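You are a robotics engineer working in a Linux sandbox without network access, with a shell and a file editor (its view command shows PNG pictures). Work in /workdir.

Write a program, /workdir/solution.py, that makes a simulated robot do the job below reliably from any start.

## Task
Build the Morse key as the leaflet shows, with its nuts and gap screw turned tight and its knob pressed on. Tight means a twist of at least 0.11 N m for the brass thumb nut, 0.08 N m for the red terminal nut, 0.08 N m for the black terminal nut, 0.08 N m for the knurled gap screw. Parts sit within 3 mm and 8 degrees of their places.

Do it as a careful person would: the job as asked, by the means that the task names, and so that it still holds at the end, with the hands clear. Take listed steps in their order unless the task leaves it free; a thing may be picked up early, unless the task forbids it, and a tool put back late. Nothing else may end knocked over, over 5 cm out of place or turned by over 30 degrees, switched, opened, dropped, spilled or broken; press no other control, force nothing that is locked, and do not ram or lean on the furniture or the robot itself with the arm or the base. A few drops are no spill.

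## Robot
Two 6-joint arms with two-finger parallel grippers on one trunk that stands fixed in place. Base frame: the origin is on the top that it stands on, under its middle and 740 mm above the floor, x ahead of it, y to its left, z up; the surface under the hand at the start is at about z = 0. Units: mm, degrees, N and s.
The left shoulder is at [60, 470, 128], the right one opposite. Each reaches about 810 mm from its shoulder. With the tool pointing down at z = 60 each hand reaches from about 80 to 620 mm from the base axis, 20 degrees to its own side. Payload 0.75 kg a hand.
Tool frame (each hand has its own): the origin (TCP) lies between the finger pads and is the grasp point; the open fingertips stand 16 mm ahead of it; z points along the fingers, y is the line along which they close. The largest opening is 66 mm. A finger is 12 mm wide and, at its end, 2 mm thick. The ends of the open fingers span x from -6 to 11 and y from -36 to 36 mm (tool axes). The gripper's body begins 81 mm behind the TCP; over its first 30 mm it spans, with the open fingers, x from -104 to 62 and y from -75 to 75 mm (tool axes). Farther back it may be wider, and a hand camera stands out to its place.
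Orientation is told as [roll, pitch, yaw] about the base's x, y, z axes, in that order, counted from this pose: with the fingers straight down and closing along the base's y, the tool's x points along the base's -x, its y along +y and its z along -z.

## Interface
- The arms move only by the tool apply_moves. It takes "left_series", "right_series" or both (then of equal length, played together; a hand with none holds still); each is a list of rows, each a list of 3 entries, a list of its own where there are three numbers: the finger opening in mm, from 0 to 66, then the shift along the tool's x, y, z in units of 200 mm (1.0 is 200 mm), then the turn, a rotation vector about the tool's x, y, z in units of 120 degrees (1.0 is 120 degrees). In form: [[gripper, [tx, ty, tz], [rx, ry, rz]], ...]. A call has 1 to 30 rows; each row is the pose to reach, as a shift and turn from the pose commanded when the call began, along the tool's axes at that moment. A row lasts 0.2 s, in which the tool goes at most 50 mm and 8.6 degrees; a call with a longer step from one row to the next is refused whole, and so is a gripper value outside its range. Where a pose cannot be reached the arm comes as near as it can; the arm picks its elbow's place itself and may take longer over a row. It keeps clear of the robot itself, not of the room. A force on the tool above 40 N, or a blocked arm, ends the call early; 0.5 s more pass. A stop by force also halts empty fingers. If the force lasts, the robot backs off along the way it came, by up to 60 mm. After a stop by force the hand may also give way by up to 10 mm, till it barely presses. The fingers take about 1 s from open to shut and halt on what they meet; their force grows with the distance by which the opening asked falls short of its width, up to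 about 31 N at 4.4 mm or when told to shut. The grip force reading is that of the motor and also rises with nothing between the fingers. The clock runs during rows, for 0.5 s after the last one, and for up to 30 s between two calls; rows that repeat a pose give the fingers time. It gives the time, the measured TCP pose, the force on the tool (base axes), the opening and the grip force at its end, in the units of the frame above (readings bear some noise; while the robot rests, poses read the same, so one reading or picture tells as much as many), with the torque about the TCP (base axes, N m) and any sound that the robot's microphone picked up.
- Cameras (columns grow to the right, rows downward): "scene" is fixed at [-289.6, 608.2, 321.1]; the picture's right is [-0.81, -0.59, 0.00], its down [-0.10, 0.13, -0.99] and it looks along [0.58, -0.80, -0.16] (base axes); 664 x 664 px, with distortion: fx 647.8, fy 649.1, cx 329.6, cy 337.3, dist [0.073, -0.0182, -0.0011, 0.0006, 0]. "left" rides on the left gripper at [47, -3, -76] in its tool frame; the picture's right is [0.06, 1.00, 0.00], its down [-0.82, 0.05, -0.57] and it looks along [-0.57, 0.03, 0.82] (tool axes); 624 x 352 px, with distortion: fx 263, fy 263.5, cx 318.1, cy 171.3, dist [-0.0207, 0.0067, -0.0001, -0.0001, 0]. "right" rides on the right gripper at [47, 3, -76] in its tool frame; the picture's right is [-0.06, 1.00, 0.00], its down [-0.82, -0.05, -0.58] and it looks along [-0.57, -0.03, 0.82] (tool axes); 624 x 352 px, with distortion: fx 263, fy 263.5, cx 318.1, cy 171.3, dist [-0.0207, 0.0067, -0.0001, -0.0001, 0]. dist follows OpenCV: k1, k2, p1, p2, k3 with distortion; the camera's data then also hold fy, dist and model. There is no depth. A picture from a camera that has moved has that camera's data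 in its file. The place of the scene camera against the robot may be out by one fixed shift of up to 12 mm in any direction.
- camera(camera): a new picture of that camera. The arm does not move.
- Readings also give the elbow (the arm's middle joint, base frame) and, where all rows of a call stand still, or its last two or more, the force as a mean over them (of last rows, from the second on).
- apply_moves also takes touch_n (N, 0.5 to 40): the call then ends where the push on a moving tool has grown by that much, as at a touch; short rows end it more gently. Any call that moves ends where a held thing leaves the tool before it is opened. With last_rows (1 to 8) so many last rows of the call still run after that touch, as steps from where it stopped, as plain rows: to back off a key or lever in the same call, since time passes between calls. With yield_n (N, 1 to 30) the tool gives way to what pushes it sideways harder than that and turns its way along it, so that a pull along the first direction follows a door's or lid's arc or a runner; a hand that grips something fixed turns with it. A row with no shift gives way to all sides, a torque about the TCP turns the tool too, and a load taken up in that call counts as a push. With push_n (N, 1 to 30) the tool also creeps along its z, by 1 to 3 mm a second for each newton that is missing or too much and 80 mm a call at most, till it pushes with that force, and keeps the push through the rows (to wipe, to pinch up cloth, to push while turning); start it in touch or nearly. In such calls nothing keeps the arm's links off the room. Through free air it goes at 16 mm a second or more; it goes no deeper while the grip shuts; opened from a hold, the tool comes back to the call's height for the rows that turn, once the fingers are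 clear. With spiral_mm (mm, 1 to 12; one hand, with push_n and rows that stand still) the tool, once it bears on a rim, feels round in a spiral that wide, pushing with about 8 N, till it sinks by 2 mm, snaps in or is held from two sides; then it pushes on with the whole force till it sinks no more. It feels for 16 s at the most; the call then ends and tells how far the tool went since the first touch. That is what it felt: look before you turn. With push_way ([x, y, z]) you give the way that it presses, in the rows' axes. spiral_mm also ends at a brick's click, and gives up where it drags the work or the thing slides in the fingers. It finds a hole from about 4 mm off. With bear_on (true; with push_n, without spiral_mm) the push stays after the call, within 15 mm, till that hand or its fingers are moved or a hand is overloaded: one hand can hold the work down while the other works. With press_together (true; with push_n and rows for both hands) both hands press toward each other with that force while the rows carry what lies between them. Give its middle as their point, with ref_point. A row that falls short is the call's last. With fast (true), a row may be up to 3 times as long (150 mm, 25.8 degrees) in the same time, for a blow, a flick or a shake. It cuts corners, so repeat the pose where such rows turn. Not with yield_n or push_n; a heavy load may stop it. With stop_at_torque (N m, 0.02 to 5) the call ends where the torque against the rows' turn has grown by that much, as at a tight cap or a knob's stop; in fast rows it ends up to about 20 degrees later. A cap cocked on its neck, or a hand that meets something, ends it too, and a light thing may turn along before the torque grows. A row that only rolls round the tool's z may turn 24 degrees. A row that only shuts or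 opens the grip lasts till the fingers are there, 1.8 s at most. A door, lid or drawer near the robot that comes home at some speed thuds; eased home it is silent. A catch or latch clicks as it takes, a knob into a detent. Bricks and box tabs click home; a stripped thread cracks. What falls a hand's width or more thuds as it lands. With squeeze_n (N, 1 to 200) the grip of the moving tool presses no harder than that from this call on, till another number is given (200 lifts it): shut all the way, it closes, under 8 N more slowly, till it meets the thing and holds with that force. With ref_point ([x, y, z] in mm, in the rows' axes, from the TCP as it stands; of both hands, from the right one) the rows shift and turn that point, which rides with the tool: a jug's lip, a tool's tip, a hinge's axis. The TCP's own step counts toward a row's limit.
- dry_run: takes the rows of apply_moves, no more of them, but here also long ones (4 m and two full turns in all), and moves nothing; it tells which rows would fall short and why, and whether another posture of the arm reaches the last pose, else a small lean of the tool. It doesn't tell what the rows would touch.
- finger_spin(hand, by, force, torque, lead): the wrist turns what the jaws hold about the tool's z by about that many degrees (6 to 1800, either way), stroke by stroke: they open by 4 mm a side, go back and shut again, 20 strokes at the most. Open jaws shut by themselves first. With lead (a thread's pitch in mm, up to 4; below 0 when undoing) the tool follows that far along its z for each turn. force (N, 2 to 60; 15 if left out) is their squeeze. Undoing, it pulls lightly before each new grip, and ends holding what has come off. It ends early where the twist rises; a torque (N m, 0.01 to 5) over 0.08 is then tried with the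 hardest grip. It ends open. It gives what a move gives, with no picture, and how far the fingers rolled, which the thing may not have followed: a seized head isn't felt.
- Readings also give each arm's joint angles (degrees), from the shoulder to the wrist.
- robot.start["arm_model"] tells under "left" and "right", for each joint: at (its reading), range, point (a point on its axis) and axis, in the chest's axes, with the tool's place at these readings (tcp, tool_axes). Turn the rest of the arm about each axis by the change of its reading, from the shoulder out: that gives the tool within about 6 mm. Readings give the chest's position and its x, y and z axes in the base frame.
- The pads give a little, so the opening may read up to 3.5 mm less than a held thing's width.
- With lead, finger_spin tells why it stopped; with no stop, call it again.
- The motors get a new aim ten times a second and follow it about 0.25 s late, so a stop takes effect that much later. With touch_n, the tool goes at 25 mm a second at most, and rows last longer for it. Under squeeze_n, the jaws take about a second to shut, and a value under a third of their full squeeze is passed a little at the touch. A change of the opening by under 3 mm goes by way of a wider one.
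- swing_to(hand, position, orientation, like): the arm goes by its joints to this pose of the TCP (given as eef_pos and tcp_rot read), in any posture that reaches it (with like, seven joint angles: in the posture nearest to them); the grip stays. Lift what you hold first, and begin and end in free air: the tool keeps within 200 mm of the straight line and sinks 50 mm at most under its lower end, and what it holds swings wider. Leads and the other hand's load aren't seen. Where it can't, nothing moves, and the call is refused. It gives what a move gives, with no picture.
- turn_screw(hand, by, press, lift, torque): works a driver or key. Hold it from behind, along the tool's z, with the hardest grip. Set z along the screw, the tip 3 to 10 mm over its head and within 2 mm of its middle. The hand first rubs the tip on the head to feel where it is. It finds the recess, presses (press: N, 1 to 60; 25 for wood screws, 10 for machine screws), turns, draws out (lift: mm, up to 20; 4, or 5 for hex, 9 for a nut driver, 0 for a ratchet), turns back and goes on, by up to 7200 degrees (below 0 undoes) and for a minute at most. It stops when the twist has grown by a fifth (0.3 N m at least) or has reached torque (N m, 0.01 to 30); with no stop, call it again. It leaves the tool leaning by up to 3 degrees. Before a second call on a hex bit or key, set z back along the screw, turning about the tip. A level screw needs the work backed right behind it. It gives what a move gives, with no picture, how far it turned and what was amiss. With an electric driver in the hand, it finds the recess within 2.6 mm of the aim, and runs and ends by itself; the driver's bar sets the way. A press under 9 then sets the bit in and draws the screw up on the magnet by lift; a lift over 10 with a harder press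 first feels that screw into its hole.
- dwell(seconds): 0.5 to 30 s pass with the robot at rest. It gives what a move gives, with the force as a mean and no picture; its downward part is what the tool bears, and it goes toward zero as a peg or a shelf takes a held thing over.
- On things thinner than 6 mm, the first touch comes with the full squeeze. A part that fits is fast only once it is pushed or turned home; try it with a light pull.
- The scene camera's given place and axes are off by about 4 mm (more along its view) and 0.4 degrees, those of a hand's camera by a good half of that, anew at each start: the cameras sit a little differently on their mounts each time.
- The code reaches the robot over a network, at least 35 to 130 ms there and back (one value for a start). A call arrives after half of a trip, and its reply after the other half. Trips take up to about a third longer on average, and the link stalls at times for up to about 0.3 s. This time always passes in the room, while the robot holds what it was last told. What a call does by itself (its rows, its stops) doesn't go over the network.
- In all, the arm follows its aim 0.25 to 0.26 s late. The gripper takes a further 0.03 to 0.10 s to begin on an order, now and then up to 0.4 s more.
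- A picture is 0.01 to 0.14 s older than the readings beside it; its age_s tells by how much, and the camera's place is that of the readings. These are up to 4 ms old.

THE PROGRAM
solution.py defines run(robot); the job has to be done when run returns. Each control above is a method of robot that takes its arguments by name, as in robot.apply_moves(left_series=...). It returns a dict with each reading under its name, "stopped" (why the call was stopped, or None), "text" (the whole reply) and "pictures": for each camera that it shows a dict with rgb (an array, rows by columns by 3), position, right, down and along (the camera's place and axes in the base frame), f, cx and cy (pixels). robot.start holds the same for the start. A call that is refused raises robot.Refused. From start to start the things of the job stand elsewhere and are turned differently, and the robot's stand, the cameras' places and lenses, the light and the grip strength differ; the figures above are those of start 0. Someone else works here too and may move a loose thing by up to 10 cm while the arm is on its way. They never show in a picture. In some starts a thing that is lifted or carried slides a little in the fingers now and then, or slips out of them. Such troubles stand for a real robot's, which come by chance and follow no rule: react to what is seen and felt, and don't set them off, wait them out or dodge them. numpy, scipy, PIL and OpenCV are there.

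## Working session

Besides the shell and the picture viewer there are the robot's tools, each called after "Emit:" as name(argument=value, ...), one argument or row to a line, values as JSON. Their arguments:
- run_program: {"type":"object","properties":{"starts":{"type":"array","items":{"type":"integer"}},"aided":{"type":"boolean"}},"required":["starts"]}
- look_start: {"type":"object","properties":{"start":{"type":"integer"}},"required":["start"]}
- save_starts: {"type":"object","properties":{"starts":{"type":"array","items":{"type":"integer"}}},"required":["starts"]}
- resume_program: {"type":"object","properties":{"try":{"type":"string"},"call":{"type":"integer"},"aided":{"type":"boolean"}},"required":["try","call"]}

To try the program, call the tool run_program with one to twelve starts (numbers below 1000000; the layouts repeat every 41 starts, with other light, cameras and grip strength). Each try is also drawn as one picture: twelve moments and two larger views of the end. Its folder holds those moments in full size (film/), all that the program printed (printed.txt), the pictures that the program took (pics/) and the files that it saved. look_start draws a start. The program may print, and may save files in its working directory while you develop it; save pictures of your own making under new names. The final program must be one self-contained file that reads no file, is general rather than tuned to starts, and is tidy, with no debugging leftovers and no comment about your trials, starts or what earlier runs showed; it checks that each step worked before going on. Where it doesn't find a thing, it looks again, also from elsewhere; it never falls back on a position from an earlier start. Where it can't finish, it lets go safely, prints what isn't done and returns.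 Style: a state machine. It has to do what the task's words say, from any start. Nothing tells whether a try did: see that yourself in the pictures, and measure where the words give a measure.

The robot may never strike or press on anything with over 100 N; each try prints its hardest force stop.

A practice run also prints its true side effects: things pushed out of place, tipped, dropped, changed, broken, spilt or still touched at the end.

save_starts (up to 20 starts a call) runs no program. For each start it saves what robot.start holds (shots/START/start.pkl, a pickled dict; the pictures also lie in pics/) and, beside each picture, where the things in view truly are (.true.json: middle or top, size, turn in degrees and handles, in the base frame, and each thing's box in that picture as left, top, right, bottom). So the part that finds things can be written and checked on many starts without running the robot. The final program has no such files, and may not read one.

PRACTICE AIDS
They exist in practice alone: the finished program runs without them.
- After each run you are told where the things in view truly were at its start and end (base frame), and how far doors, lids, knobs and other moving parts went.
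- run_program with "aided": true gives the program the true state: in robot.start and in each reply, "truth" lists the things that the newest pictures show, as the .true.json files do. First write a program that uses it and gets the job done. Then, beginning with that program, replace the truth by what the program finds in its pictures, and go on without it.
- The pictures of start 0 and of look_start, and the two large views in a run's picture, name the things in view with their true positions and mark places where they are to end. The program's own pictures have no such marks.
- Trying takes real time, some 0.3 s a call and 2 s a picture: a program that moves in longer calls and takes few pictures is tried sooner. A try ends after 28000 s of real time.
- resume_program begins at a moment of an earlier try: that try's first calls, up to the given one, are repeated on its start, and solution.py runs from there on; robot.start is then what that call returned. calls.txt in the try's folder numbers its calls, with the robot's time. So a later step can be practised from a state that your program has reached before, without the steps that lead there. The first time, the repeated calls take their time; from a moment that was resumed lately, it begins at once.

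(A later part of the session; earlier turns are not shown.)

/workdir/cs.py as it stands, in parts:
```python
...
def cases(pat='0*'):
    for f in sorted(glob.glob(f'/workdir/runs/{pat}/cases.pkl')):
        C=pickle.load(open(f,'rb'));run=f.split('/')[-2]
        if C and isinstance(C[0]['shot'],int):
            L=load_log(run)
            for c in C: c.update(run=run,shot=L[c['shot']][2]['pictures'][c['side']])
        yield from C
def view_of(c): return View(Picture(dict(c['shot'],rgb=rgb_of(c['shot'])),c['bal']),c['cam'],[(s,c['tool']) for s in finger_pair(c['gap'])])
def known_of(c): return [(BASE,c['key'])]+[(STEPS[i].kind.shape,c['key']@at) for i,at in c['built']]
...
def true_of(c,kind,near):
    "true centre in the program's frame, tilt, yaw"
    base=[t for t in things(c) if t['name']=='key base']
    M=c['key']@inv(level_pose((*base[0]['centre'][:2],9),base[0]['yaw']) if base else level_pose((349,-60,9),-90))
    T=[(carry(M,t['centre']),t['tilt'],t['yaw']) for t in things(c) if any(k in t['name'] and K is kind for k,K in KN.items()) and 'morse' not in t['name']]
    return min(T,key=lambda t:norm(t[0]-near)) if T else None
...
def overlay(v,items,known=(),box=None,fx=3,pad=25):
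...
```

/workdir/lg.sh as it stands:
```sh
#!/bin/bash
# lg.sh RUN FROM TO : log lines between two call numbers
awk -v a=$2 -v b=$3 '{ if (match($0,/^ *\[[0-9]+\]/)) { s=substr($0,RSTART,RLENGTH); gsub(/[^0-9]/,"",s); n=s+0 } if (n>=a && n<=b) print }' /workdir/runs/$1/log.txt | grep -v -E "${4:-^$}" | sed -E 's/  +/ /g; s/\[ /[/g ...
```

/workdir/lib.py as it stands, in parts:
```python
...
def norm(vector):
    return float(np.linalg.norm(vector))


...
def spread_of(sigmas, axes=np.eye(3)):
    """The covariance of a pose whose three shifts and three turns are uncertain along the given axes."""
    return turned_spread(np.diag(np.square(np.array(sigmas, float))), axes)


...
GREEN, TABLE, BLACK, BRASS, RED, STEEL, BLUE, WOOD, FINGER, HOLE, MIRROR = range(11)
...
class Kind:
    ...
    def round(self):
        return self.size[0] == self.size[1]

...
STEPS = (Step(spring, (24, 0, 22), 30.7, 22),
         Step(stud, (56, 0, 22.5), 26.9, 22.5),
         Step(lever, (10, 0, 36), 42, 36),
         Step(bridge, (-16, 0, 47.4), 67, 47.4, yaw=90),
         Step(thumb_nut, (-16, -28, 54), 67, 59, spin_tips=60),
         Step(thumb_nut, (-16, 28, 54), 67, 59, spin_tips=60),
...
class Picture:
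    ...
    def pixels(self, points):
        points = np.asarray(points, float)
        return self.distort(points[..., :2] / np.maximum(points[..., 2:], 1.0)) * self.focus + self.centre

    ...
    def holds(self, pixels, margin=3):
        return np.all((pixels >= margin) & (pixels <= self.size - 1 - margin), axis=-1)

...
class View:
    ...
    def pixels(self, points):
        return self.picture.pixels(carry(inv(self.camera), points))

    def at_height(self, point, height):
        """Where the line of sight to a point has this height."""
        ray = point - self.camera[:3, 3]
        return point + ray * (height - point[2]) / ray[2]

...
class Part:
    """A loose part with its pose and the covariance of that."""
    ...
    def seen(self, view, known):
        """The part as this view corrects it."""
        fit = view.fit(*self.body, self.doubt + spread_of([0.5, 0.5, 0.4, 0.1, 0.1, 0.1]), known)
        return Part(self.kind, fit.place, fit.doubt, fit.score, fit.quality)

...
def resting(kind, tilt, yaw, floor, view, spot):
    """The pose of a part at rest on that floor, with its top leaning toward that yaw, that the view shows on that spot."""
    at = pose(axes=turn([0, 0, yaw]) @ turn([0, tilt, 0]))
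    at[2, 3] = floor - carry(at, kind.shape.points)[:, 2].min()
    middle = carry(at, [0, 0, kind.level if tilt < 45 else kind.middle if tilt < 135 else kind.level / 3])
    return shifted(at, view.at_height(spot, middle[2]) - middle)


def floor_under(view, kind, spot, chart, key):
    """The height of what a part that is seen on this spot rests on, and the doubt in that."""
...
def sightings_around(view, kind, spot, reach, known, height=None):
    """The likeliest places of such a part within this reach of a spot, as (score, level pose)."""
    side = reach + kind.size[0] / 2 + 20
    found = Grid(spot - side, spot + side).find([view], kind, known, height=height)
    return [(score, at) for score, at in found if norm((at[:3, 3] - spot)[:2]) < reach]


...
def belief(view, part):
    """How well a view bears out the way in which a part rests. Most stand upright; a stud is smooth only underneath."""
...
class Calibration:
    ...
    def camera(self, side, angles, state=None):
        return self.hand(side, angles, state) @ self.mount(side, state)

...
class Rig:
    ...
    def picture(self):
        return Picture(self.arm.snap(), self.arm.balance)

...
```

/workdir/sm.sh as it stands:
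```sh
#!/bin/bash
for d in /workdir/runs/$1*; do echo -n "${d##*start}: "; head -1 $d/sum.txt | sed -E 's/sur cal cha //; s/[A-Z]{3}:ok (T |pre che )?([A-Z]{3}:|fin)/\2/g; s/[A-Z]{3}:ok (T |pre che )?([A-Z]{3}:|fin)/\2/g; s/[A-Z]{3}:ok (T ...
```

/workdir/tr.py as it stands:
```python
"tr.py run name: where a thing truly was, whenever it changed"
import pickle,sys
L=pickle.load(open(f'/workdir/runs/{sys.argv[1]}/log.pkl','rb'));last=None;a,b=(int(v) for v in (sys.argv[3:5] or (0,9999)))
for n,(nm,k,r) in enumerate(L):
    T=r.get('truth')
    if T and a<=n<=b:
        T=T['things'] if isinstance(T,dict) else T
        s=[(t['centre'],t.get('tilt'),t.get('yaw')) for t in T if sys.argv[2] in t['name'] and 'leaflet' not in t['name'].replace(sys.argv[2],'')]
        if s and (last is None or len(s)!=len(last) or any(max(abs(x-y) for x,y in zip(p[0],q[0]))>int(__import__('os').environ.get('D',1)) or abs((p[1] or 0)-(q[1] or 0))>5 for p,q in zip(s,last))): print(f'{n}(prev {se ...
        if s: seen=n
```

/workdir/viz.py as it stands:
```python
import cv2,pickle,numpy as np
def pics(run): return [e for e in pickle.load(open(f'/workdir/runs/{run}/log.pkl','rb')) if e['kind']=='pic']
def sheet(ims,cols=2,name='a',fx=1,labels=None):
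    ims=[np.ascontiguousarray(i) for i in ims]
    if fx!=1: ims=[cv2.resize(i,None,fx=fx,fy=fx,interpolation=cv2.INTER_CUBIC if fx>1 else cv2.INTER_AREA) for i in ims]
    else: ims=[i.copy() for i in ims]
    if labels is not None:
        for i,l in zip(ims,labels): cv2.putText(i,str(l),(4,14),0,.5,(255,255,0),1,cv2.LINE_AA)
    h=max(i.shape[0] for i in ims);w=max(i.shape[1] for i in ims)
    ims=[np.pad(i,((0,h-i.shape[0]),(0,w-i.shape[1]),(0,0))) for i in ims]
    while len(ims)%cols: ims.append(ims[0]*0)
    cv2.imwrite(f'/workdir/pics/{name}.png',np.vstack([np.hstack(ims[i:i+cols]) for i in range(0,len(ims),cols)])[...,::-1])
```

```bash
cd /workdir; W=600 ./sm.sh 039; W=170 N=50 ./lg.sh 039_start247 120 200 'base q|gap screw s';python3 tr.py 039_start247 stud 0 500 | cut -c1-100 | head -20
```

```text
247: see gra ext set see see see see see see see see sur cha see gra gra gra set see see see see see see see see see see see see see see see see see see sur cha see see see gra see gra set see gra set ok  t=650 cpu=90 left 9
  123:EXTRACT|145:NP|147:NP|149:NP|152:NP|155:NP|158:NP|161:NP|230:NP|232:NP|234:NP|236:NP|238:NP|240:NP|242:NP|244:NP|246:NP|248:NP|251:NP|284:NP|286:NP|291:it is gone
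[120] t=196 contact stud: SEEK
 [123] identify contact stud s2 c [300.4 -68.9 15.5] tilt 0 head -0 true [295, -64, 15] z0 7.0 tilt 90 yaw 134.0
 [123] identify contact stud s6 c [300.7 -72.9 15.5] tilt 90 head -144 true [295, -64, 15] z0 7.0 tilt 90 yaw 134.0
[123] t=202 contact stud: GRASP
 plan right yaw 52 lean 41 grip 60 open 29 cost 16.9 joints [76. 28. 101. -50. 57. 62.] 0.7s
[123] t=202 contact stud: EXTRACT
 EXTRACT right yaw -0 lean 20 open 29 cost 4.7
 [125] seen s6 q0.10 c [301. -72.5 15.8] tilt 90 true [295, -64, 15] z0 7.0 tilt 90 yaw 134.0
 [129] settle x3 miss [-0.3 0.3 -0.9] P-0 lead 4 tilt 0.4 r97
 [131] settle x2 miss [0.1 0.7 0.4] P1 lead 4 tilt 0.3 r98
 [132] shut gap 15.6
[133] t=219 contact stud: SET_DOWN
 set down at [272. 6. 10.2] tilt 10 lean 10 cost 0.2 [67. 33. 81. 0. 57. 5.]
 [137] settle x3 miss [-0.2 -0.1 -0.1] P-0 lead 3 tilt 0.4 r80
 [140] bear_down x3 miss [-0.9 -0.3 0.4] P4 lead 6 tilt 0.5 r81
 push -2 z 27.6 P-0 lead 0 tilt 0.8
[143] t=234 contact stud: SEEK
[143] t=234 contact stud: SEEK
 [145] identify contact stud s-10 c [300.6 -73.4 15.5] tilt 180 head 128 true [267, 12, 16] z0 7.0 tilt 90 yaw -159.0
contact stud: not at the place where it was seen
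[145] t=236 contact stud: SEEK
 [147] identify contact stud s-1 c [228.4 -118. 15.5] tilt 0 head 0 true [267, 12, 16] z0 7.0 tilt 90 yaw -159.0
 [147] identify contact stud s-2 c [228.5 -98.1 15.5] tilt 0 head -0 true [267, 12, 16] z0 7.0 tilt 90 yaw -159.0
 [147] identify contact stud s-0 c [228.8 -66.6 15.5] tilt 0 head 0 true [267, 12, 16] z0 7.0 tilt 90 yaw -159.0
 [147] identify contact stud s1 c [228.8 -90.2 15.5] tilt 0 head -0 true [267, 12, 16] z0 7.0 tilt 90 yaw -159.0
contact stud: not at the place where it was seen
[147] t=239 contact stud: SEEK
 [149] identify contact stud s1 c [229.6 -22.8 15.6] tilt 0 head -0 true [267, 12, 16] z0 7.0 tilt 90 yaw -159.0
 [149] identify contact stud s-1 c [229.4 -53.9 15.6] tilt 0 head -0 true [267, 12, 16] z0 7.0 tilt 90 yaw -159.0
 [149] identify contact stud s6 c [228.8 -38.9 15.4] tilt 90 head 179 true [267, 12, 16] z0 7.0 tilt 90 yaw -159.0
 [149] identify contact stud s1 c [229.3 -22.9 15.7] tilt 0 head -0 true [267, 12, 16] z0 7.0 tilt 90 yaw -159.0
contact stud: not at the place where it was seen
[149] t=243 contact stud: SEEK
 [152] identify contact stud s-6 c [358.6 37.8 15.5] tilt 0 head -0 true [267, 12, 16] z0 7.0 tilt 90 yaw -159.0
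contact stud: not at the place where it was seen
[152] t=252 contact stud: SEEK
 [155] identify contact stud s-18 c [319.7 15.2 15.6] tilt 90 head 28 true [267, 12, 16] z0 7.0 tilt 90 yaw -159.0
 [155] identify contact stud s-10 c [338. -24.6 37.5] tilt 180 head 177 true [267, 12, 16] z0 7.0 tilt 90 yaw -159.0
 [155] identify contact stud s-23 c [317.5 -7.1 15.5] tilt 90 head -151 true [267, 12, 16] z0 7.0 tilt 90 yaw -159.0
contact stud: not at the place where it was seen
[155] t=259 contact stud: SEEK
 [158] identify contact stud s-8 c [317.9 28.3 15.6] tilt 180 head -32 true [267, 12, 16] z0 7.0 tilt 90 yaw -159.0
 [158] identify contact stud s-24 c [319.7 14.5 15.6] tilt 90 head -28 true [267, 12, 16] z0 7.0 tilt 90 yaw -159.0
contact stud: not at the place where it was seen
[158] t=267 contact stud: SEEK
 [161] identify contact stud s-1 c [229.4 -71.7 15.5] tilt 0 head 0 true [267, 12, 16] z0 7.0 tilt 90 yaw -159.0
 [161] identify contact stud s0 c [229.5 -56.5 15.5] tilt 0 head 0 true [267, 12, 16] z0 7.0 tilt 90 yaw -159.0
 [161] identify contact stud s-2 c [230. -63.4 15.4] tilt 0 head -0 true [267, 12, 16] z0 7.0 tilt 90 yaw -159.0
contact stud: not at the place where it was seen
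[161] t=274 contact stud: SURVEY
0(prev 0) [([295, -64, 15], 90, 134)]
12(prev 11) [([295, -68, 15], 90, 137)]
13(prev 12) [([294, -68, 74], 90, 137)]
14(prev 13) [([266, 12, 40], 97, -153)]
15(prev 14) [([265, 11, 27], 97, -153)]
16(prev 15) [([265, 11, 25], 97, -153)]
18(prev 17) [([265, 12, 20], 97, -153)]
19(prev 18) [([265, 11, 17], 97, -153)]
22(prev 21) [([267, 12, 16], 90, -159)]
98(prev 97) [([268, 12, 73], 90, -159)]
99(prev 98) [([183, 17, 70], 166, -4)]
100(prev 99) [([167, 4, 28], 160, -1)]
101(prev 100) [([165, 2, 17], 159, -1)]
102(prev 101) [([163, 2, 14], 159, -1)]
103(prev 102) [([162, 2, 11], 159, -1)]
104(prev 103) [([161, 2, 8], 159, 0)]
185(prev 184) [([163, 2, 7], 178, -1)]
187(prev 186) [([163, 2, 68], 178, 0)]
188(prev 187) [([271, 5, 51], 101, -125)]
189(prev 188) [([267, 5, 41], 102, -126)]
```

```bash
cd /workdir; W=150 N=36 ./lg.sh 039_start247 193 232 'base q|gap screw s|settle|bear_down'; W=150 N=30 ./lg.sh 039_start247 283 310 'base q|settle|bear_down'
```

```text
 [194] identify contact stud s8 c [276.9 7.2 15.2] tilt 90 head -63 true [267, 12, 16] z0 7.0 tilt 90 yaw -159.0
[194] t=327 contact stud: GRASP
 plan right yaw -63 lean 24 grip 66 open 22 cost 3.5 joints [57. 32. 86. 28. 53. 104.] 0.5s
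 [197] seen s4 q0.11 c [277.1 7.5 15.4] tilt 90 true [267, 12, 16] z0 7.0 tilt 90 yaw -159.0
 [199] seen s7 q0.13 c [277.2 7.4 15.2] tilt 90 true [267, 12, 16] z0 7.0 tilt 90 yaw -159.0
 RECONSIDERED tilt 90 -> 90 head 110 s14
[200] t=342 contact stud: GRASP
 plan left yaw -70 lean 30 grip 60 open 29 cost 1.1 joints [-63. 22. 106. -7. 27. 11.] 0.4s
 [203] seen s-1 q0.05 c [276.7 9.4 15.1] tilt 90 true [267, 12, 16] z0 7.0 tilt 90 yaw -159.0
 RECONSIDERED tilt 90 -> 90 head -68 s15
[204] t=353 contact stud: GRASP
 plan right yaw -68 lean 24 grip 66 open 22 cost 2.5 joints [58. 31. 88. 27. 50. 109.] 0.4s
 [207] seen s8 q0.14 c [275.5 7.3 15.5] tilt 90 true [267, 12, 16] z0 7.0 tilt 90 yaw -159.0
 [209] seen s10 q0.16 c [275. 7. 15.6] tilt 90 true [267, 12, 16] z0 7.0 tilt 90 yaw -159.0
 [216] shut gap 11.9
 [217] seen s16 q0.23 c [275.6 7.1 15.3] tilt 90 true [268, 12, 15] z0 7.0 tilt 90 yaw -159.0
 [217] seen s8 q0.18 c [275.6 7.1 15.5] tilt 90 true [268, 12, 15] z0 7.0 tilt 90 yaw -159.0
[218] t=374 contact stud: SET_DOWN
 set down at [170. -2. 2.3] tilt 20 lean 46 cost 3.4 [84. 19. 122. -105. 18. 122.]
 push -2 z 19.2 P-2 lead 0 tilt 0.9
[228] t=391 contact stud: SEEK
 [230] identify contact stud s-3 c [170.1 2.6 6.4] tilt 180 head -133 true [162, 3, 7] z0 -2.0 tilt 160 yaw -1.0
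 [230] identify contact stud s-4 c [170.1 -1.8 6.5] tilt 0 head -0 true [162, 3, 7] z0 -2.0 tilt 160 yaw -1.0
contact stud: not at the place where it was seen
[230] t=395 contact stud: SEEK
 [232] identify contact stud s1 c [229.3 -22. 15.5] tilt 0 head -0 true [162, 3, 7] z0 -2.0 tilt 160 yaw -1.0
 [232] identify contact stud s-1 c [229. -47.5 15.5] tilt 0 head 0 true [162, 3, 7] z0 -2.0 tilt 160 yaw -1.0
 [232] identify contact stud s-0 c [227.9 -21.9 15.6] tilt 0 head -0 true [162, 3, 7] z0 -2.0 tilt 160 yaw -1.0
contact stud: not at the place where it was seen
[232] t=398 contact stud: SEEK
 [284] identify contact stud s-1 c [227.6 -110.7 15.5] tilt 0 head 0 true [162, 3, 7] z0 -2.0 tilt 160 yaw -1.0
 [284] identify contact stud s1 c [227.9 -85.1 15.5] tilt 0 head 0 true [162, 3, 7] z0 -2.0 tilt 160 yaw -1.0
 [284] identify gap screw s6 c [226. -94.6 16. ] tilt 73 head 91 true [219, -134, 25] z0 9.0 tilt 0 yaw -110.0
 [284] identify contact stud s-2 c [225.4 -135.7 15.5] tilt 180 head -54 true [162, 3, 7] z0 -2.0 tilt 160 yaw -1.0
 [284] identify contact stud s-0 c [227.4 -114.6 15.6] tilt 0 head -0 true [162, 3, 7] z0 -2.0 tilt 160 yaw -1.0
 [284] identify gap screw s7 c [225.6 -104. 17.7] tilt 90 head -88 true [219, -134, 25] z0 9.0 tilt 0 yaw -110.0
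contact stud: not at the place where it was seen
[284] t=490 contact stud: SEEK
 [286] identify contact stud s1 c [229.2 -22. 15.6] tilt 0 head -0 true [162, 3, 7] z0 -2.0 tilt 160 yaw -1.0
 [286] identify gap screw s5 c [218.5 -23.9 16. ] tilt 73 head -4 true [219, -134, 25] z0 9.0 tilt 0 yaw -110.0
 [286] identify contact stud s-0 c [229. -46.9 15.5] tilt 0 head 0 true [162, 3, 7] z0 -2.0 tilt 160 yaw -1.0
 [286] identify gap screw s11 c [229.4 -55.6 17.6] tilt 90 head 85 true [219, -134, 25] z0 9.0 tilt 0 yaw -110.0
 [286] identify contact stud s1 c [229.1 -22.3 15.9] tilt 0 head -0 true [162, 3, 7] z0 -2.0 tilt 160 yaw -1.0
 [286] identify gap screw s8 c [216.3 -24.5 17.7] tilt 90 head 1 true [219, -134, 25] z0 9.0 tilt 0 yaw -110.0
contact stud: not at the place where it was seen
[286] t=495 contact stud: SEEK
 [289] identify contact stud s5 c [170.3 2.6 6.6] tilt 180 head 6 true [162, 3, 7] z0 -2.0 tilt 160 yaw -1.0
 [289] identify gap screw s3 c [170.7 13.5 8.6] tilt 90 head -91 true [219, -134, 25] z0 9.0 tilt 0 yaw -110.0
[289] t=506 contact stud: GRASP
 plan left yaw -135 lean 36 grip 144 open 29 cost 1.4 joints [-63. 28. 101. -44. 54. 99.] 0.4s
 [291] seen s-7 q0.04 c [170.9 2.1 5.8] tilt 180 true [162, 3, 7] z0 -2.0 tilt 160 yaw -1.0
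contact stud: it is gone
[292] t=514 contact stud: SEEK
 [294] identify contact stud s5 c [170.2 2.4 6.5] tilt 180 head -89 true [162, 3, 7] z0 -2.0 tilt 160 yaw -1.0
 [294] identify gap screw s3 c [180.1 -2.6 7.1] tilt 73 head 146 true [219, -134, 25] z0 9.0 tilt 0 yaw -110.0
[294] t=518 contact stud: GRASP
 plan left yaw -60 lean 36 grip 144 open 29 cost 1.4 joints [-82. 19. 117. 50. 20. -69.] 0.4s
 [296] seen s-1 q0.17 c [170.6 2.8 6. ] tilt 180 true [162, 3, 7] z0 -2.0 tilt 160 yaw -1.0
 [298] seen s1 q0.19 c [171. 3. 6.2] tilt 180 true [162, 3, 7] z0 -2.0 tilt 160 yaw -1.0
 [305] shut gap 12.1
```

```bash
cd /workdir; cat cs.py; cat t17.py | head -40
```

```text
"helpers for stored cases"
import pickle,glob,numpy as np
import lib
from lib import *
from devrun import rgb_of,load_log
np.set_printoptions(precision=1,suppress=True,linewidth=200)
KN=dict(stud=stud,spring=spring,thumb=thumb_nut,gap=gap_screw,knob=knob,red=red_nut,black=black_nut,disc=disc,lever=lever,bridge=bridge)
def cases(pat='0*'):
    for f in sorted(glob.glob(f'/workdir/runs/{pat}/cases.pkl')):
        C=pickle.load(open(f,'rb'));run=f.split('/')[-2]
        if C and isinstance(C[0]['shot'],int):
            L=load_log(run)
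            for c in C: c.update(run=run,shot=L[c['shot']][2]['pictures'][c['side']])
        yield from C
def view_of(c): return View(Picture(dict(c['shot'],rgb=rgb_of(c['shot'])),c['bal']),c['cam'],[(s,c['tool']) for s in finger_pair(c['gap'])])
def known_of(c): return [(BASE,c['key'])]+[(STEPS[i].kind.shape,c['key']@at) for i,at in c['built']]
def things(c):
    T=c['truth'];return (T['things'] if isinstance(T,dict) else T) or []
def true_of(c,kind,near):
    "true centre in the program's frame, tilt, yaw"
    base=[t for t in things(c) if t['name']=='key base']
    M=c['key']@inv(level_pose((*base[0]['centre'][:2],9),base[0]['yaw']) if base else level_pose((349,-60,9),-90))
    T=[(carry(M,t['centre']),t['tilt'],t['yaw']) for t in things(c) if any(k in t['name'] and K is kind for k,K in KN.items()) and 'morse' not in t['name']]
    return min(T,key=lambda t:norm(t[0]-near)) if T else None
def centre(kind,at): return carry(at,[0,0,np.ptp(kind.shape.points[:,2])/2])
def overlay(v,items,known=(),box=None,fx=3,pad=25):
    "items: (shape, pose, colour)"
    im=cv2.resize(np.uint8(v.picture.rgb.clip(0,255)),None,fx=fx,fy=fx,interpolation=cv2.INTER_CUBIC);P=[]
    for shape,at,col in items:
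        o=Outline(v.picture,shape,inv(v.camera)@at,v.own+v.framed(known),2.0);P.append(o.pixels)
        for x,y in (o.pixels+.5)*fx-.5: cv2.circle(im,(int(round(x)),int(round(y))),0,col,-1)
    P=np.vstack(P) if P else None
    if box is None: box=[*(P.min(0)-pad).clip(0),*(P.max(0)+pad)] if len(P) else [0,0,624,352]
    b=(np.array(box)*fx).astype(int);return im[b[1]:b[3],b[0]:b[2]]
def case(start,n): return [c for c in cases(f'*_start{start}') if c['n']==n][-1]
"dropped flat parts: sightings and leanings"
from cs import *
import viz,sys,time
class Ch(Grid):
    def __init__(s):
        super().__init__(*TABLE_AREA);x,y=s.places[...,0],s.places[...,1]
        s.inside=np.minimum(np.minimum(x-214,534-x),np.minimum(y+354,226-y));s.floor=np.float32(9*(s.inside>0))
ch=Ch()
if __name__=='__main__':
  ims=[];lab=[]
  for c in cases(sys.argv[1]):
    K=STEPS[c['step']].kind
    if not K.stand or c['held'] or c['state'] not in('SEEK','GRASP'): continue
    t=true_of(c,K,c['hand'][:3,3])
    if t is None: continue
    if t[1]<10 and abs(t[0][2]-{lever:32,bridge:22,disc:21}[K])<3: continue
    v=view_of(c);p=v.pixels(t[0])
    if not v.picture.holds(p,-10) or norm(t[0]-v.camera[:3,3])>280: continue
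    t0=time.time();kn=known_of(c);ar=Grid(t[0]-140,t[0]+140).find([v],K,kn)
    near=[(i,s,at) for i,(s,at) in enumerate(ar) if norm((v.at_height(at[:3,3],t[0][2])-t[0])[:2])<30]
    if not near: print(c['run'][9:],c['n'],'none');continue
    i,s,at=near[0];g=sorted(leanings(v,K,at,ch,kn),key=lambda p:-p.score);b=g[0];e=centre(K,b.at)-t[0]
    l=max(guesses(v,K,at,ch,kn),key=lambda p:p.score)
    print(c['run'][9:],c['n'],c['state'][:2],f'#{i} {s:.2f} s{b.score:.0f} q{b.quality:.2f} tilt {b.tilt:.0f}/{t[1]} err',e.round(),f'| level s{l.score:.0f} q{l.quality:.2f}',(centre(K,l.at)-t[0]).round(),f'{time.time()-t0:.1f}s')
    ims.append(cv2.resize(overlay(v,[(*b.body,(255,0,255))],kn,box=[*(p-70).clip(0),*((p-70).clip(0)+140)],fx=2),(200,200)));lab.append(f"{c['run'][9:]}:{c['n']}")
  viz.sheet(ims[:42],7,labels=lab[:42])
```

```bash
cd /workdir; export OMP_NUM_THREADS=1 OPENBLAS_NUM_THREADS=1; cat > t21.py <<'E'
"stud: beliefs per tilt"
from cs import *
from t17 import ch
import viz,sys,time
from dataclasses import replace
ims=[];lab=[]
K2=replace(stud,tilts=(0,90,160,180))
for c in cases(sys.argv[1]):
    K=STEPS[c['step']].kind
    if K is not stud or c['held'] or c['state'] not in('SEEK','GRASP'): continue
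    t=true_of(c,K,c['hand'][:3,3])
    if t is None: continue
    v=view_of(c);p=v.pixels(t[0])
    if not v.picture.holds(p,-10) or norm(t[0]-v.camera[:3,3])>230: continue
    kn=known_of(c);ar=sightings_around(v,K,t[0],14,kn)
    if not ar: continue
    at=ar[0][1];spot=at[:3,3];floor,uns=floor_under(v,K,spot,ch,kn[0][1]);out=[]
    for tilt in (0,90,160,180):
        lying=0<tilt<170;g=[Part(K,resting(K,tilt,y,floor,v,spot),spread_of([2,2,uns,1,1,12 if lying else .1])).seen(v,kn) for y in (range(0,360,30) if lying else [0])]
        b=max(g,key=lambda p:p.score);out.append(f'{tilt}:{b.score:3.0f}/{belief(v,b):3.0f}')
    print(c['run'][9:],c['n'],c['state'][:2],f'd{norm(t[0]-v.camera[:3,3]):.0f} true {t[1]:3d}',' '.join(out))
    if t[1]>20: ims.append(cv2.resize(overlay(v,[],kn,box=[*(p-25).clip(0),*((p-25).clip(0)+50)],fx=4),(160,160)));lab.append(f"{c['n']}:{t[1]}")
viz.sheet(ims[:40],8,labels=lab[:40])
E
python3 t21.py '03[89]*' 2>&1 | cut -c1-100 | head -90
```

```text
246 85 SE d199 true   0 0: 13/ 13 90: 10/ -5 160: 14/  1 180: 14/ -0
246 87 GR d143 true   0 0: 13/ 13 90: 10/ -6 160: 10/ -4 180: 13/ -1
246 89 GR d120 true   0 0: 11/ 11 90:  9/ -7 160:  8/ -6 180: 10/ -4
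247 84 SE d214 true 180 0:  7/  2 90:  7/ -5 160: 16/ 14 180:  6/  4
247 88 GR d145 true 180 0:  9/ -3 90:  9/-15 160: 17/ 15 180:  8/  6
247 90 GR d116 true 180 0: 10/ -2 90: 11/-14 160: 17/ 15 180:  7/  5
247 115 SE d206 true  90 0:  2/  2 90:  6/  4 160:  4/-10 180:  1/-13
247 117 GR d162 true  90 0: -2/ -2 90:  7/ -2 160:  3/-11 180: -1/-15
247 123 SE d196 true  90 0:  2/  2 90:  5/  3 160:  1/-13 180:  0/-14
247 149 SE d208 true  90 0:  2/  2 90:  8/ -8 160:  3/-11 180:  1/-13
247 151 GR d136 true  90 0:  2/  2 90:  7/ -9 160:  3/ -7 180:  1/-11
247 153 GR d107 true  90 0: -5/ -5 90: 14/ -7 160: -1/-15 180: -4/-18
247 160 SE d209 true  90 0:  2/  2 90:  9/  7 160:  2/-12 180:  0/-14
247 162 SE d220 true  90 0:  1/  1 90:  6/-10 160:  4/-10 180:  1/-13
247 166 SE d210 true  90 0:  1/  1 90:  6/  4 160:  3/-11 180:  1/-13
247 200 SE d197 true  90 0: -1/ -1 90:  9/ -7 160:  2/-12 180: -0/-14
247 202 SE d208 true  90 0:  1/  1 90:  9/  7 160:  1/-13 180:  0/-14
247 204 SE d220 true  90 0:  2/  2 90:  5/  3 160:  2/-12 180:  1/-13
247 208 SE d229 true  90 0:  2/  2 90:  5/-11 160:  2/-12 180:  3/-11
247 210 GR d151 true  90 0: -3/ -3 90:  4/-12 160:  1/-13 180: -3/-17
247 230 SE d216 true  90 0: -0/ -0 90:  3/  1 160:  4/-10 180:  1/-13
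247 232 SE d210 true  90 0:  1/  1 90:  7/  5 160:  5/ -9 180:  1/-13
247 264 SE d196 true  90 0: -0/ -0 90:  6/  4 160:  1/-13 180:  0/-14
247 266 SE d193 true  90 0:  2/  2 90:  6/-10 160:  2/-12 180:  3/-11
247 270 SE d215 true  90 0:  3/  3 90:  7/  5 160:  5/ -9 180:  3/-11
247 272 SE d213 true  90 0:  1/  1 90:  8/  6 160:  0/-14 180:  1/-13
247 342 SE d197 true  90 0:  3/  3 90:  8/  6 160:  1/-13 180:  2/-12
247 345 GR d145 true  90 0: -3/ -3 90: 13/ 11 160:  1/-13 180: -2/-16
247 347 GR d117 true  90 0: -6/ -6 90:  8/-13 160: -2/-16 180: -1/-15
247 405 SE d198 true   0 0: 18/ 18 90:  9/  4 160: 12/  4 180: 18/  4
247 430 SE d202 true  90 0:  3/  3 90:  8/  6 160:  5/  3 180:  3/  0
247 432 GR d141 true  90 0: -0/ -0 90: 11/  9 160:  7/ -7 180: -1/-15
247 434 GR d118 true  90 0: -1/ -1 90: 16/ 14 160:  3/-11 180: -2/-16
247 438 GR d143 true  90 0: -2/ -2 90:  7/ -9 160:  3/  1 180: -2/-13
247 440 GR d115 true  90 0: -5/ -5 90:  4/  2 160:  3/  1 180: -4/-15
247 461 SE d209 true   0 0: 19/ 19 90: 10/ -1 160: 12/  3 180: 18/  9
247 464 GR d143 true   0 0: 24/ 24 90: 10/  8 160: 21/ 15 180: 26/ 12
247 466 GR d119 true   0 0: 24/ 24 90:  8/  6 160: 14/ 12 180: 25/ 16
249 80 SE d205 true   0 0: 19/ 19 90: 10/ -3 160: 10/ -0 180: 19/  6
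249 84 GR d150 true   0 0: 18/ 18 90: 12/ -4 160: 18/  4 180: 19/  5
249 86 GR d122 true   0 0: 20/ 20 90: 12/ 10 160: 16/  2 180: 21/  7
259 145 SE d220 true  90 0:  5/  5 90:  8/  1 160:  4/ -4 180:  5/ -3
259 147 GR d150 true  90 0: -0/ -0 90: 13/ -3 160:  3/-11 180: -0/-14
259 149 GR d124 true  90 0: -1/ -1 90: 21/ 19 160:  0/-14 180: -2/-16
259 153 GR d142 true  90 0:  2/ -9 90:  7/-14 160:  1/ -1 180:  3/  1
259 155 GR d114 true  90 0: -2/-14 90:  4/-24 160: -2/ -4 180: -2/ -4
259 176 SE d201 true  90 0: -0/ -0 90:  6/  4 160:  4/-10 180: -1/-15
259 178 GR d149 true  90 0:  0/  0 90:  7/  5 160:  4/-10 180: -0/-14
259 180 GR d123 true  90 0:  2/  2 90: 15/ 13 160:  5/ -9 180:  1/-13
259 199 SE d204 true 180 0: 11/  5 90:  7/ -6 160: 14/ 12 180:  9/  7
259 202 GR d151 true 180 0:  9/ -3 90:  9/-11 160: 18/ 16 180:  7/  5
259 204 GR d124 true 180 0:  9/ -3 90:  8/-13 160: 17/ 15 180:  5/  3
259 225 SE d202 true  90 0:  4/  4 90:  6/  4 160:  5/ -9 180:  3/-11
259 228 GR d138 true  90 0:  1/  1 90:  3/ -7 160:  3/-11 180: -5/-19
259 230 GR d113 true  90 0:  0/  0 90:  3/  1 160:  4/-10 180: -6/-12
259 253 SE d203 true   0 0: 17/ 17 90:  9/  2 160: 14/  8 180: 17/ 10
259 256 GR d143 true   0 0: 12/ 12 90:  8/ -5 160:  4/ -9 180: 12/ -2
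259 258 GR d120 true   0 0: 10/ 10 90:  6/ -6 160:  2/-11 180:  9/ -5
260 81 SE d203 true   0 0: 16/ 16 90:  9/ -3 160: 14/  6 180: 17/  5
260 83 GR d149 true   0 0: 12/ 12 90: 11/ -0 160: 19/  9 180: 18/  4
260 85 GR d128 true   0 0: 18/ 18 90: 11/  9 160: 20/ 10 180: 24/ 10
260 102 SE d200 true   0 0: 17/ 17 90:  9/ -1 160: 14/ -0 180: 18/  4
260 106 GR d148 true   0 0: 19/ 19 90:  9/ -1 160: 12/ -2 180: 19/  5
260 108 GR d127 true   0 0: 17/ 17 90:  8/ -8 160:  8/ -6 180: 18/  4
264 78 SE d202 true   0 0: 19/ 19 90: 11/ -2 160: 11/  3 180: 20/ 12
264 80 GR d145 true   0 0: 23/ 23 90: 10/  8 160: 21/  7 180: 24/ 10
264 82 GR d122 true   0 0: 25/ 25 90: 11/ -5 160: 21/  7 180: 25/ 11
264 102 SE d196 true   0 0: 19/ 19 90:  7/ -5 160: 13/ -1 180: 19/  5
264 106 GR d148 true   0 0: 15/ 15 90: 10/  2 160: 10/ -4 180: 16/  2
264 108 GR d125 true   0 0: 12/ 12 90:  9/ -4 160:  5/ -7 180: 12/ -2
272 88 SE d203 true   0 0: 17/ 17 90:  9/ -5 160: 16/  2 180: 17/  3
272 90 GR d149 true   0 0: 19/ 19 90:  9/ -7 160: 16/  2 180: 20/  6
272 92 GR d124 true   0 0:  2/  2 90:  6/-10 160: -0/-14 180:  2/-12
272 112 SE d200 true   0 0: 18/ 18 90:  9/  0 160: 14/  5 180: 19/  8
272 115 GR d146 true   0 0: 17/ 17 90:  7/ -5 160:  8/ -6 180: 16/  2
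272 117 GR d125 true   0 0: 15/ 15 90:  5/-10 160:  6/ -8 180: 13/ -1
283 80 SE d203 true   0 0: 18/ 18 90:  9/ -3 160: 13/ 10 180: 19/ 14
283 82 GR d149 true   0 0: 20/ 20 90: 11/ -2 160: 18/  4 180: 24/ 10
283 84 GR d127 true   0 0: 24/ 24 90: 10/ -2 160: 15/  1 180: 28/ 14
283 104 SE d203 true   0 0: 18/ 18 90: 10/  1 160: 14/  5 180: 19/  9
283 107 GR d145 true   0 0: 15/ 15 90:  7/ -3 160: 10/ -4 180: 15/  1
283 109 GR d125 true   0 0: 15/ 15 90:  6/ -6 160:  5/ -9 180: 14/  0
247 199 GR d117 true  90 0: -4/ -4 90:  5/  3 160: -2/-16 180: -4/-18
247 209 GR d115 true  90 0: -3/ -3 90:  5/  3 160: -3/-17 180: -8/-22
247 289 SE d214 true 160 0: -5/ -8 90:  9/ -7 160: -1/ -3 180: -4/ -6
247 324 GR d116 true  90 0: -8/-15 90:  8/  6 160: -5/-19 180: -8/-22
247 348 GR d141 true   0 0: -3/ -3 90:  4/  2 160:  1/-13 180: -5/-19
247 350 GR d117 true   0 0: -4/ -4 90:  5/ -6 160: -1/-15 180: -3/-17
```

View /workdir/pics/a.png

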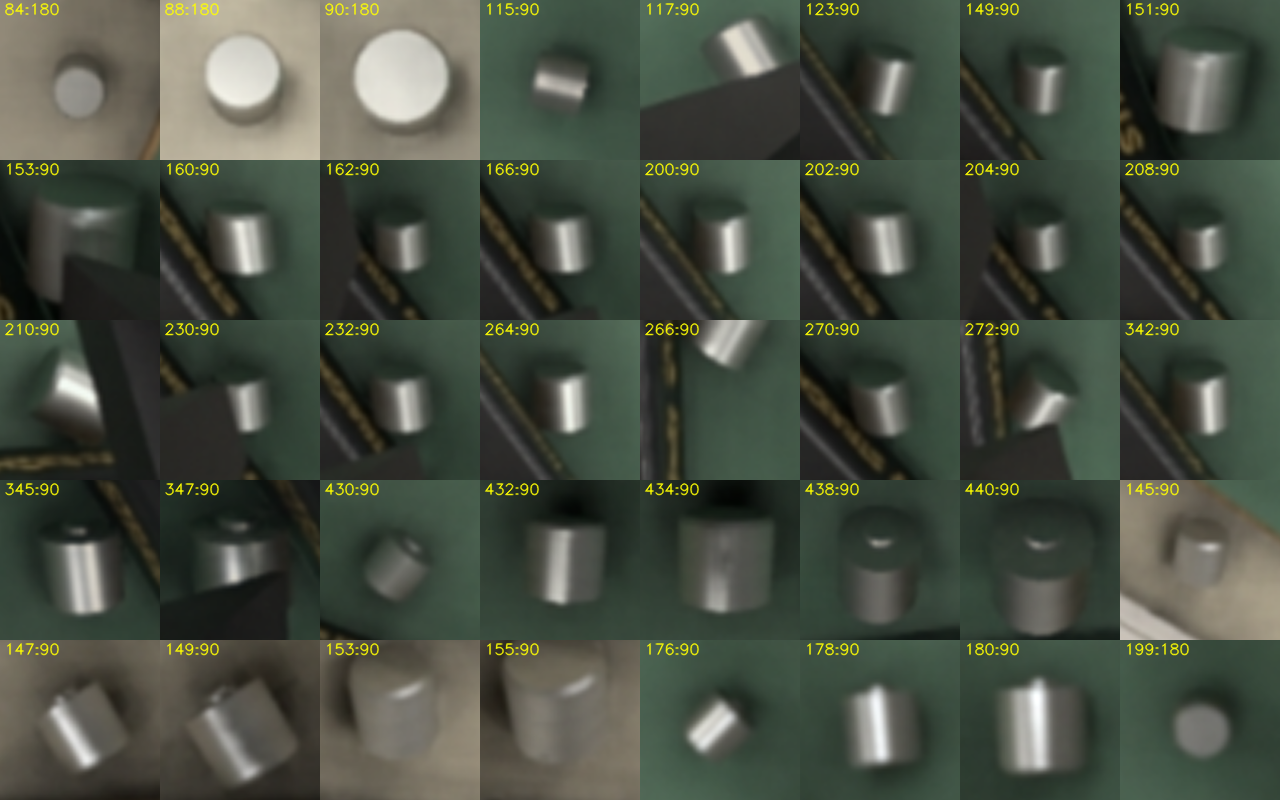

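```bash
cd /workdir; export OMP_NUM_THREADS=1 OPENBLAS_NUM_THREADS=1; cat > t22.py <<'E'
"stud/gap screw: merit with the yaw chosen by score or by belief, for true parts and ghosts"
from cs import *
from t17 import ch
import sys,collections
R=collections.defaultdict(list)
for c in cases(sys.argv[1]):
    K=STEPS[c['step']].kind
    if K.stuff!=STEEL or c['held'] or c['state']!='SEEK': continue
    v=view_of(c);kn=known_of(c);spot=v.at_height(v.camera[:3,3]+v.camera[:3,2]*100,15)
    for s,at in sightings_around(v,K,spot,70,kn)[:3]:
        t=true_of(c,K,at[:3,3]);d=norm((t[0]-at[:3,3])[:2]) if t else 99
        if 10<d<25 or (d<10 and not 45<t[1]<135): continue
        floor,uns=floor_under(v,K,at[:3,3],ch,kn[0][1])
        g=[Part(K,resting(K,90,y,floor,v,at[:3,3]),spread_of([2,2,uns,1,1,12])).seen(v,kn) for y in range(0,360,30)]
        B=[belief(v,p) for p in g];i=int(np.argmax([p.score for p in g]));j=int(np.argmax(B))
        R[K.name,'true' if d<10 else 'label' if at[0,3]<245 and -135<at[1,3]<0 and at[0,3]>205 else 'ghost'].append((round(B[i]),round(B[j])))
for k,v in R.items(): print(k,len(v),'\n old',sorted(a for a,b in v)[::-1][:45],'\n new',sorted(b for a,b in v)[::-1][:45])
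E
time python3 t22.py '038*' 2>&1 | cut -c1-220
```

```text
('contact stud', 'ghost') 78 
 old [4, 3, 3, 2, 1, 1, -2, -4, -5, -6, -6, -6, -6, -7, -7, -7, -7, -7, -8, -8, -8, -8, -8, -9, -9, -9, -10, -10, -10, -10, -10, -12, -12, -13, -13, -13, -13, -14, -14, -14, -15, -15, -15, -16, -17] 
 new [4, 3, 3, 2, 1, 1, -1, -1, -2, -2, -2, -4, -4, -4, -4, -5, -5, -6, -6, -6, -6, -6, -7, -7, -7, -7, -7, -7, -7, -7, -8, -8, -8, -8, -8, -8, -9, -9, -9, -9, -9, -9, -10, -10, -10]
('gap screw', 'ghost') 72 
 old [4, 4, 4, 3, 2, 2, 2, 2, 2, 2, 2, 1, 1, 1, 1, 1, 0, 0, -1, -2, -4, -5, -5, -6, -6, -6, -6, -6, -7, -8, -8, -8, -8, -8, -8, -9, -9, -9, -9, -9, -9, -10, -10, -10, -10] 
 new [4, 4, 4, 3, 2, 2, 2, 2, 2, 2, 2, 2, 1, 1, 1, 1, 1, 0, 0, -1, -2, -2, -4, -4, -5, -5, -6, -6, -6, -6, -7, -7, -8, -8, -8, -8, -8, -8, -8, -9, -9, -9, -9, -9, -9]
('contact stud', 'label') 64 
 old [8, 8, 7, 6, 6, 6, 6, 6, 6, 6, 6, 5, 5, 5, 5, 5, 5, 4, 1, -2, -3, -3, -4, -5, -5, -5, -6, -6, -6, -6, -6, -6, -7, -7, -7, -7, -7, -7, -7, -7, -7, -7, -7, -7, -7] 
 new [8, 8, 8, 8, 7, 6, 6, 6, 6, 6, 6, 6, 6, 6, 6, 5, 5, 5, 5, 5, 4, 4, 4, 4, 4, 4, 4, 4, 4, 3, 3, 3, 3, 3, 3, 3, 3, 3, 3, 3, 3, 3, 2, 2, 2]
('contact stud', 'true') 13 
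 old [7, 6, 5, 4, 3, 3, 3, 3, 3, 2, -6, -10, -11] 
 new [7, 6, 5, 4, 4, 3, 3, 3, 3, 3, 3, 3, 2]
('gap screw', 'label') 29 
 old [10, 10, 10, 10, 9, 9, 9, 8, 8, 8, 8, 8, 8, 8, 8, 7, 7, 7, 6, 6, 6, 6, 6, 6, 6, 5, 5, 4, 4] 
 new [10, 10, 10, 10, 9, 9, 9, 8, 8, 8, 8, 8, 8, 8, 8, 7, 7, 7, 6, 6, 6, 6, 6, 6, 6, 5, 5, 4, 4]
real	2m11.656s
user	2m9.979s
sys	0m0.798s
```

```bash
cd /workdir; export OMP_NUM_THREADS=1 OPENBLAS_NUM_THREADS=1; cat > t23.py <<'E'
from cs import *
import viz
ims=[];lab=[]
for run,n in (('247',160),('247',162),('259',93),('259',95),('259',97),('247',200),('247',202),('259',135),('247',230)):
    for c in cases(f'038_start{run}'):
        if c['n']==n:
            v=view_of(c);p=v.pixels(np.array([228,-60,9.]))
            if v.picture.holds(p,-10):
                ims.append(cv2.resize(overlay(v,[],(),box=[*(p-[100,75]).clip(0),*((p-[100,75]).clip(0)+[200,150])],fx=3),(480,360)));lab.append(f'{run}:{n}')
viz.sheet(ims[:6],3,labels=lab[:6])
E
python3 t23.py
```

```text
(no output)
```

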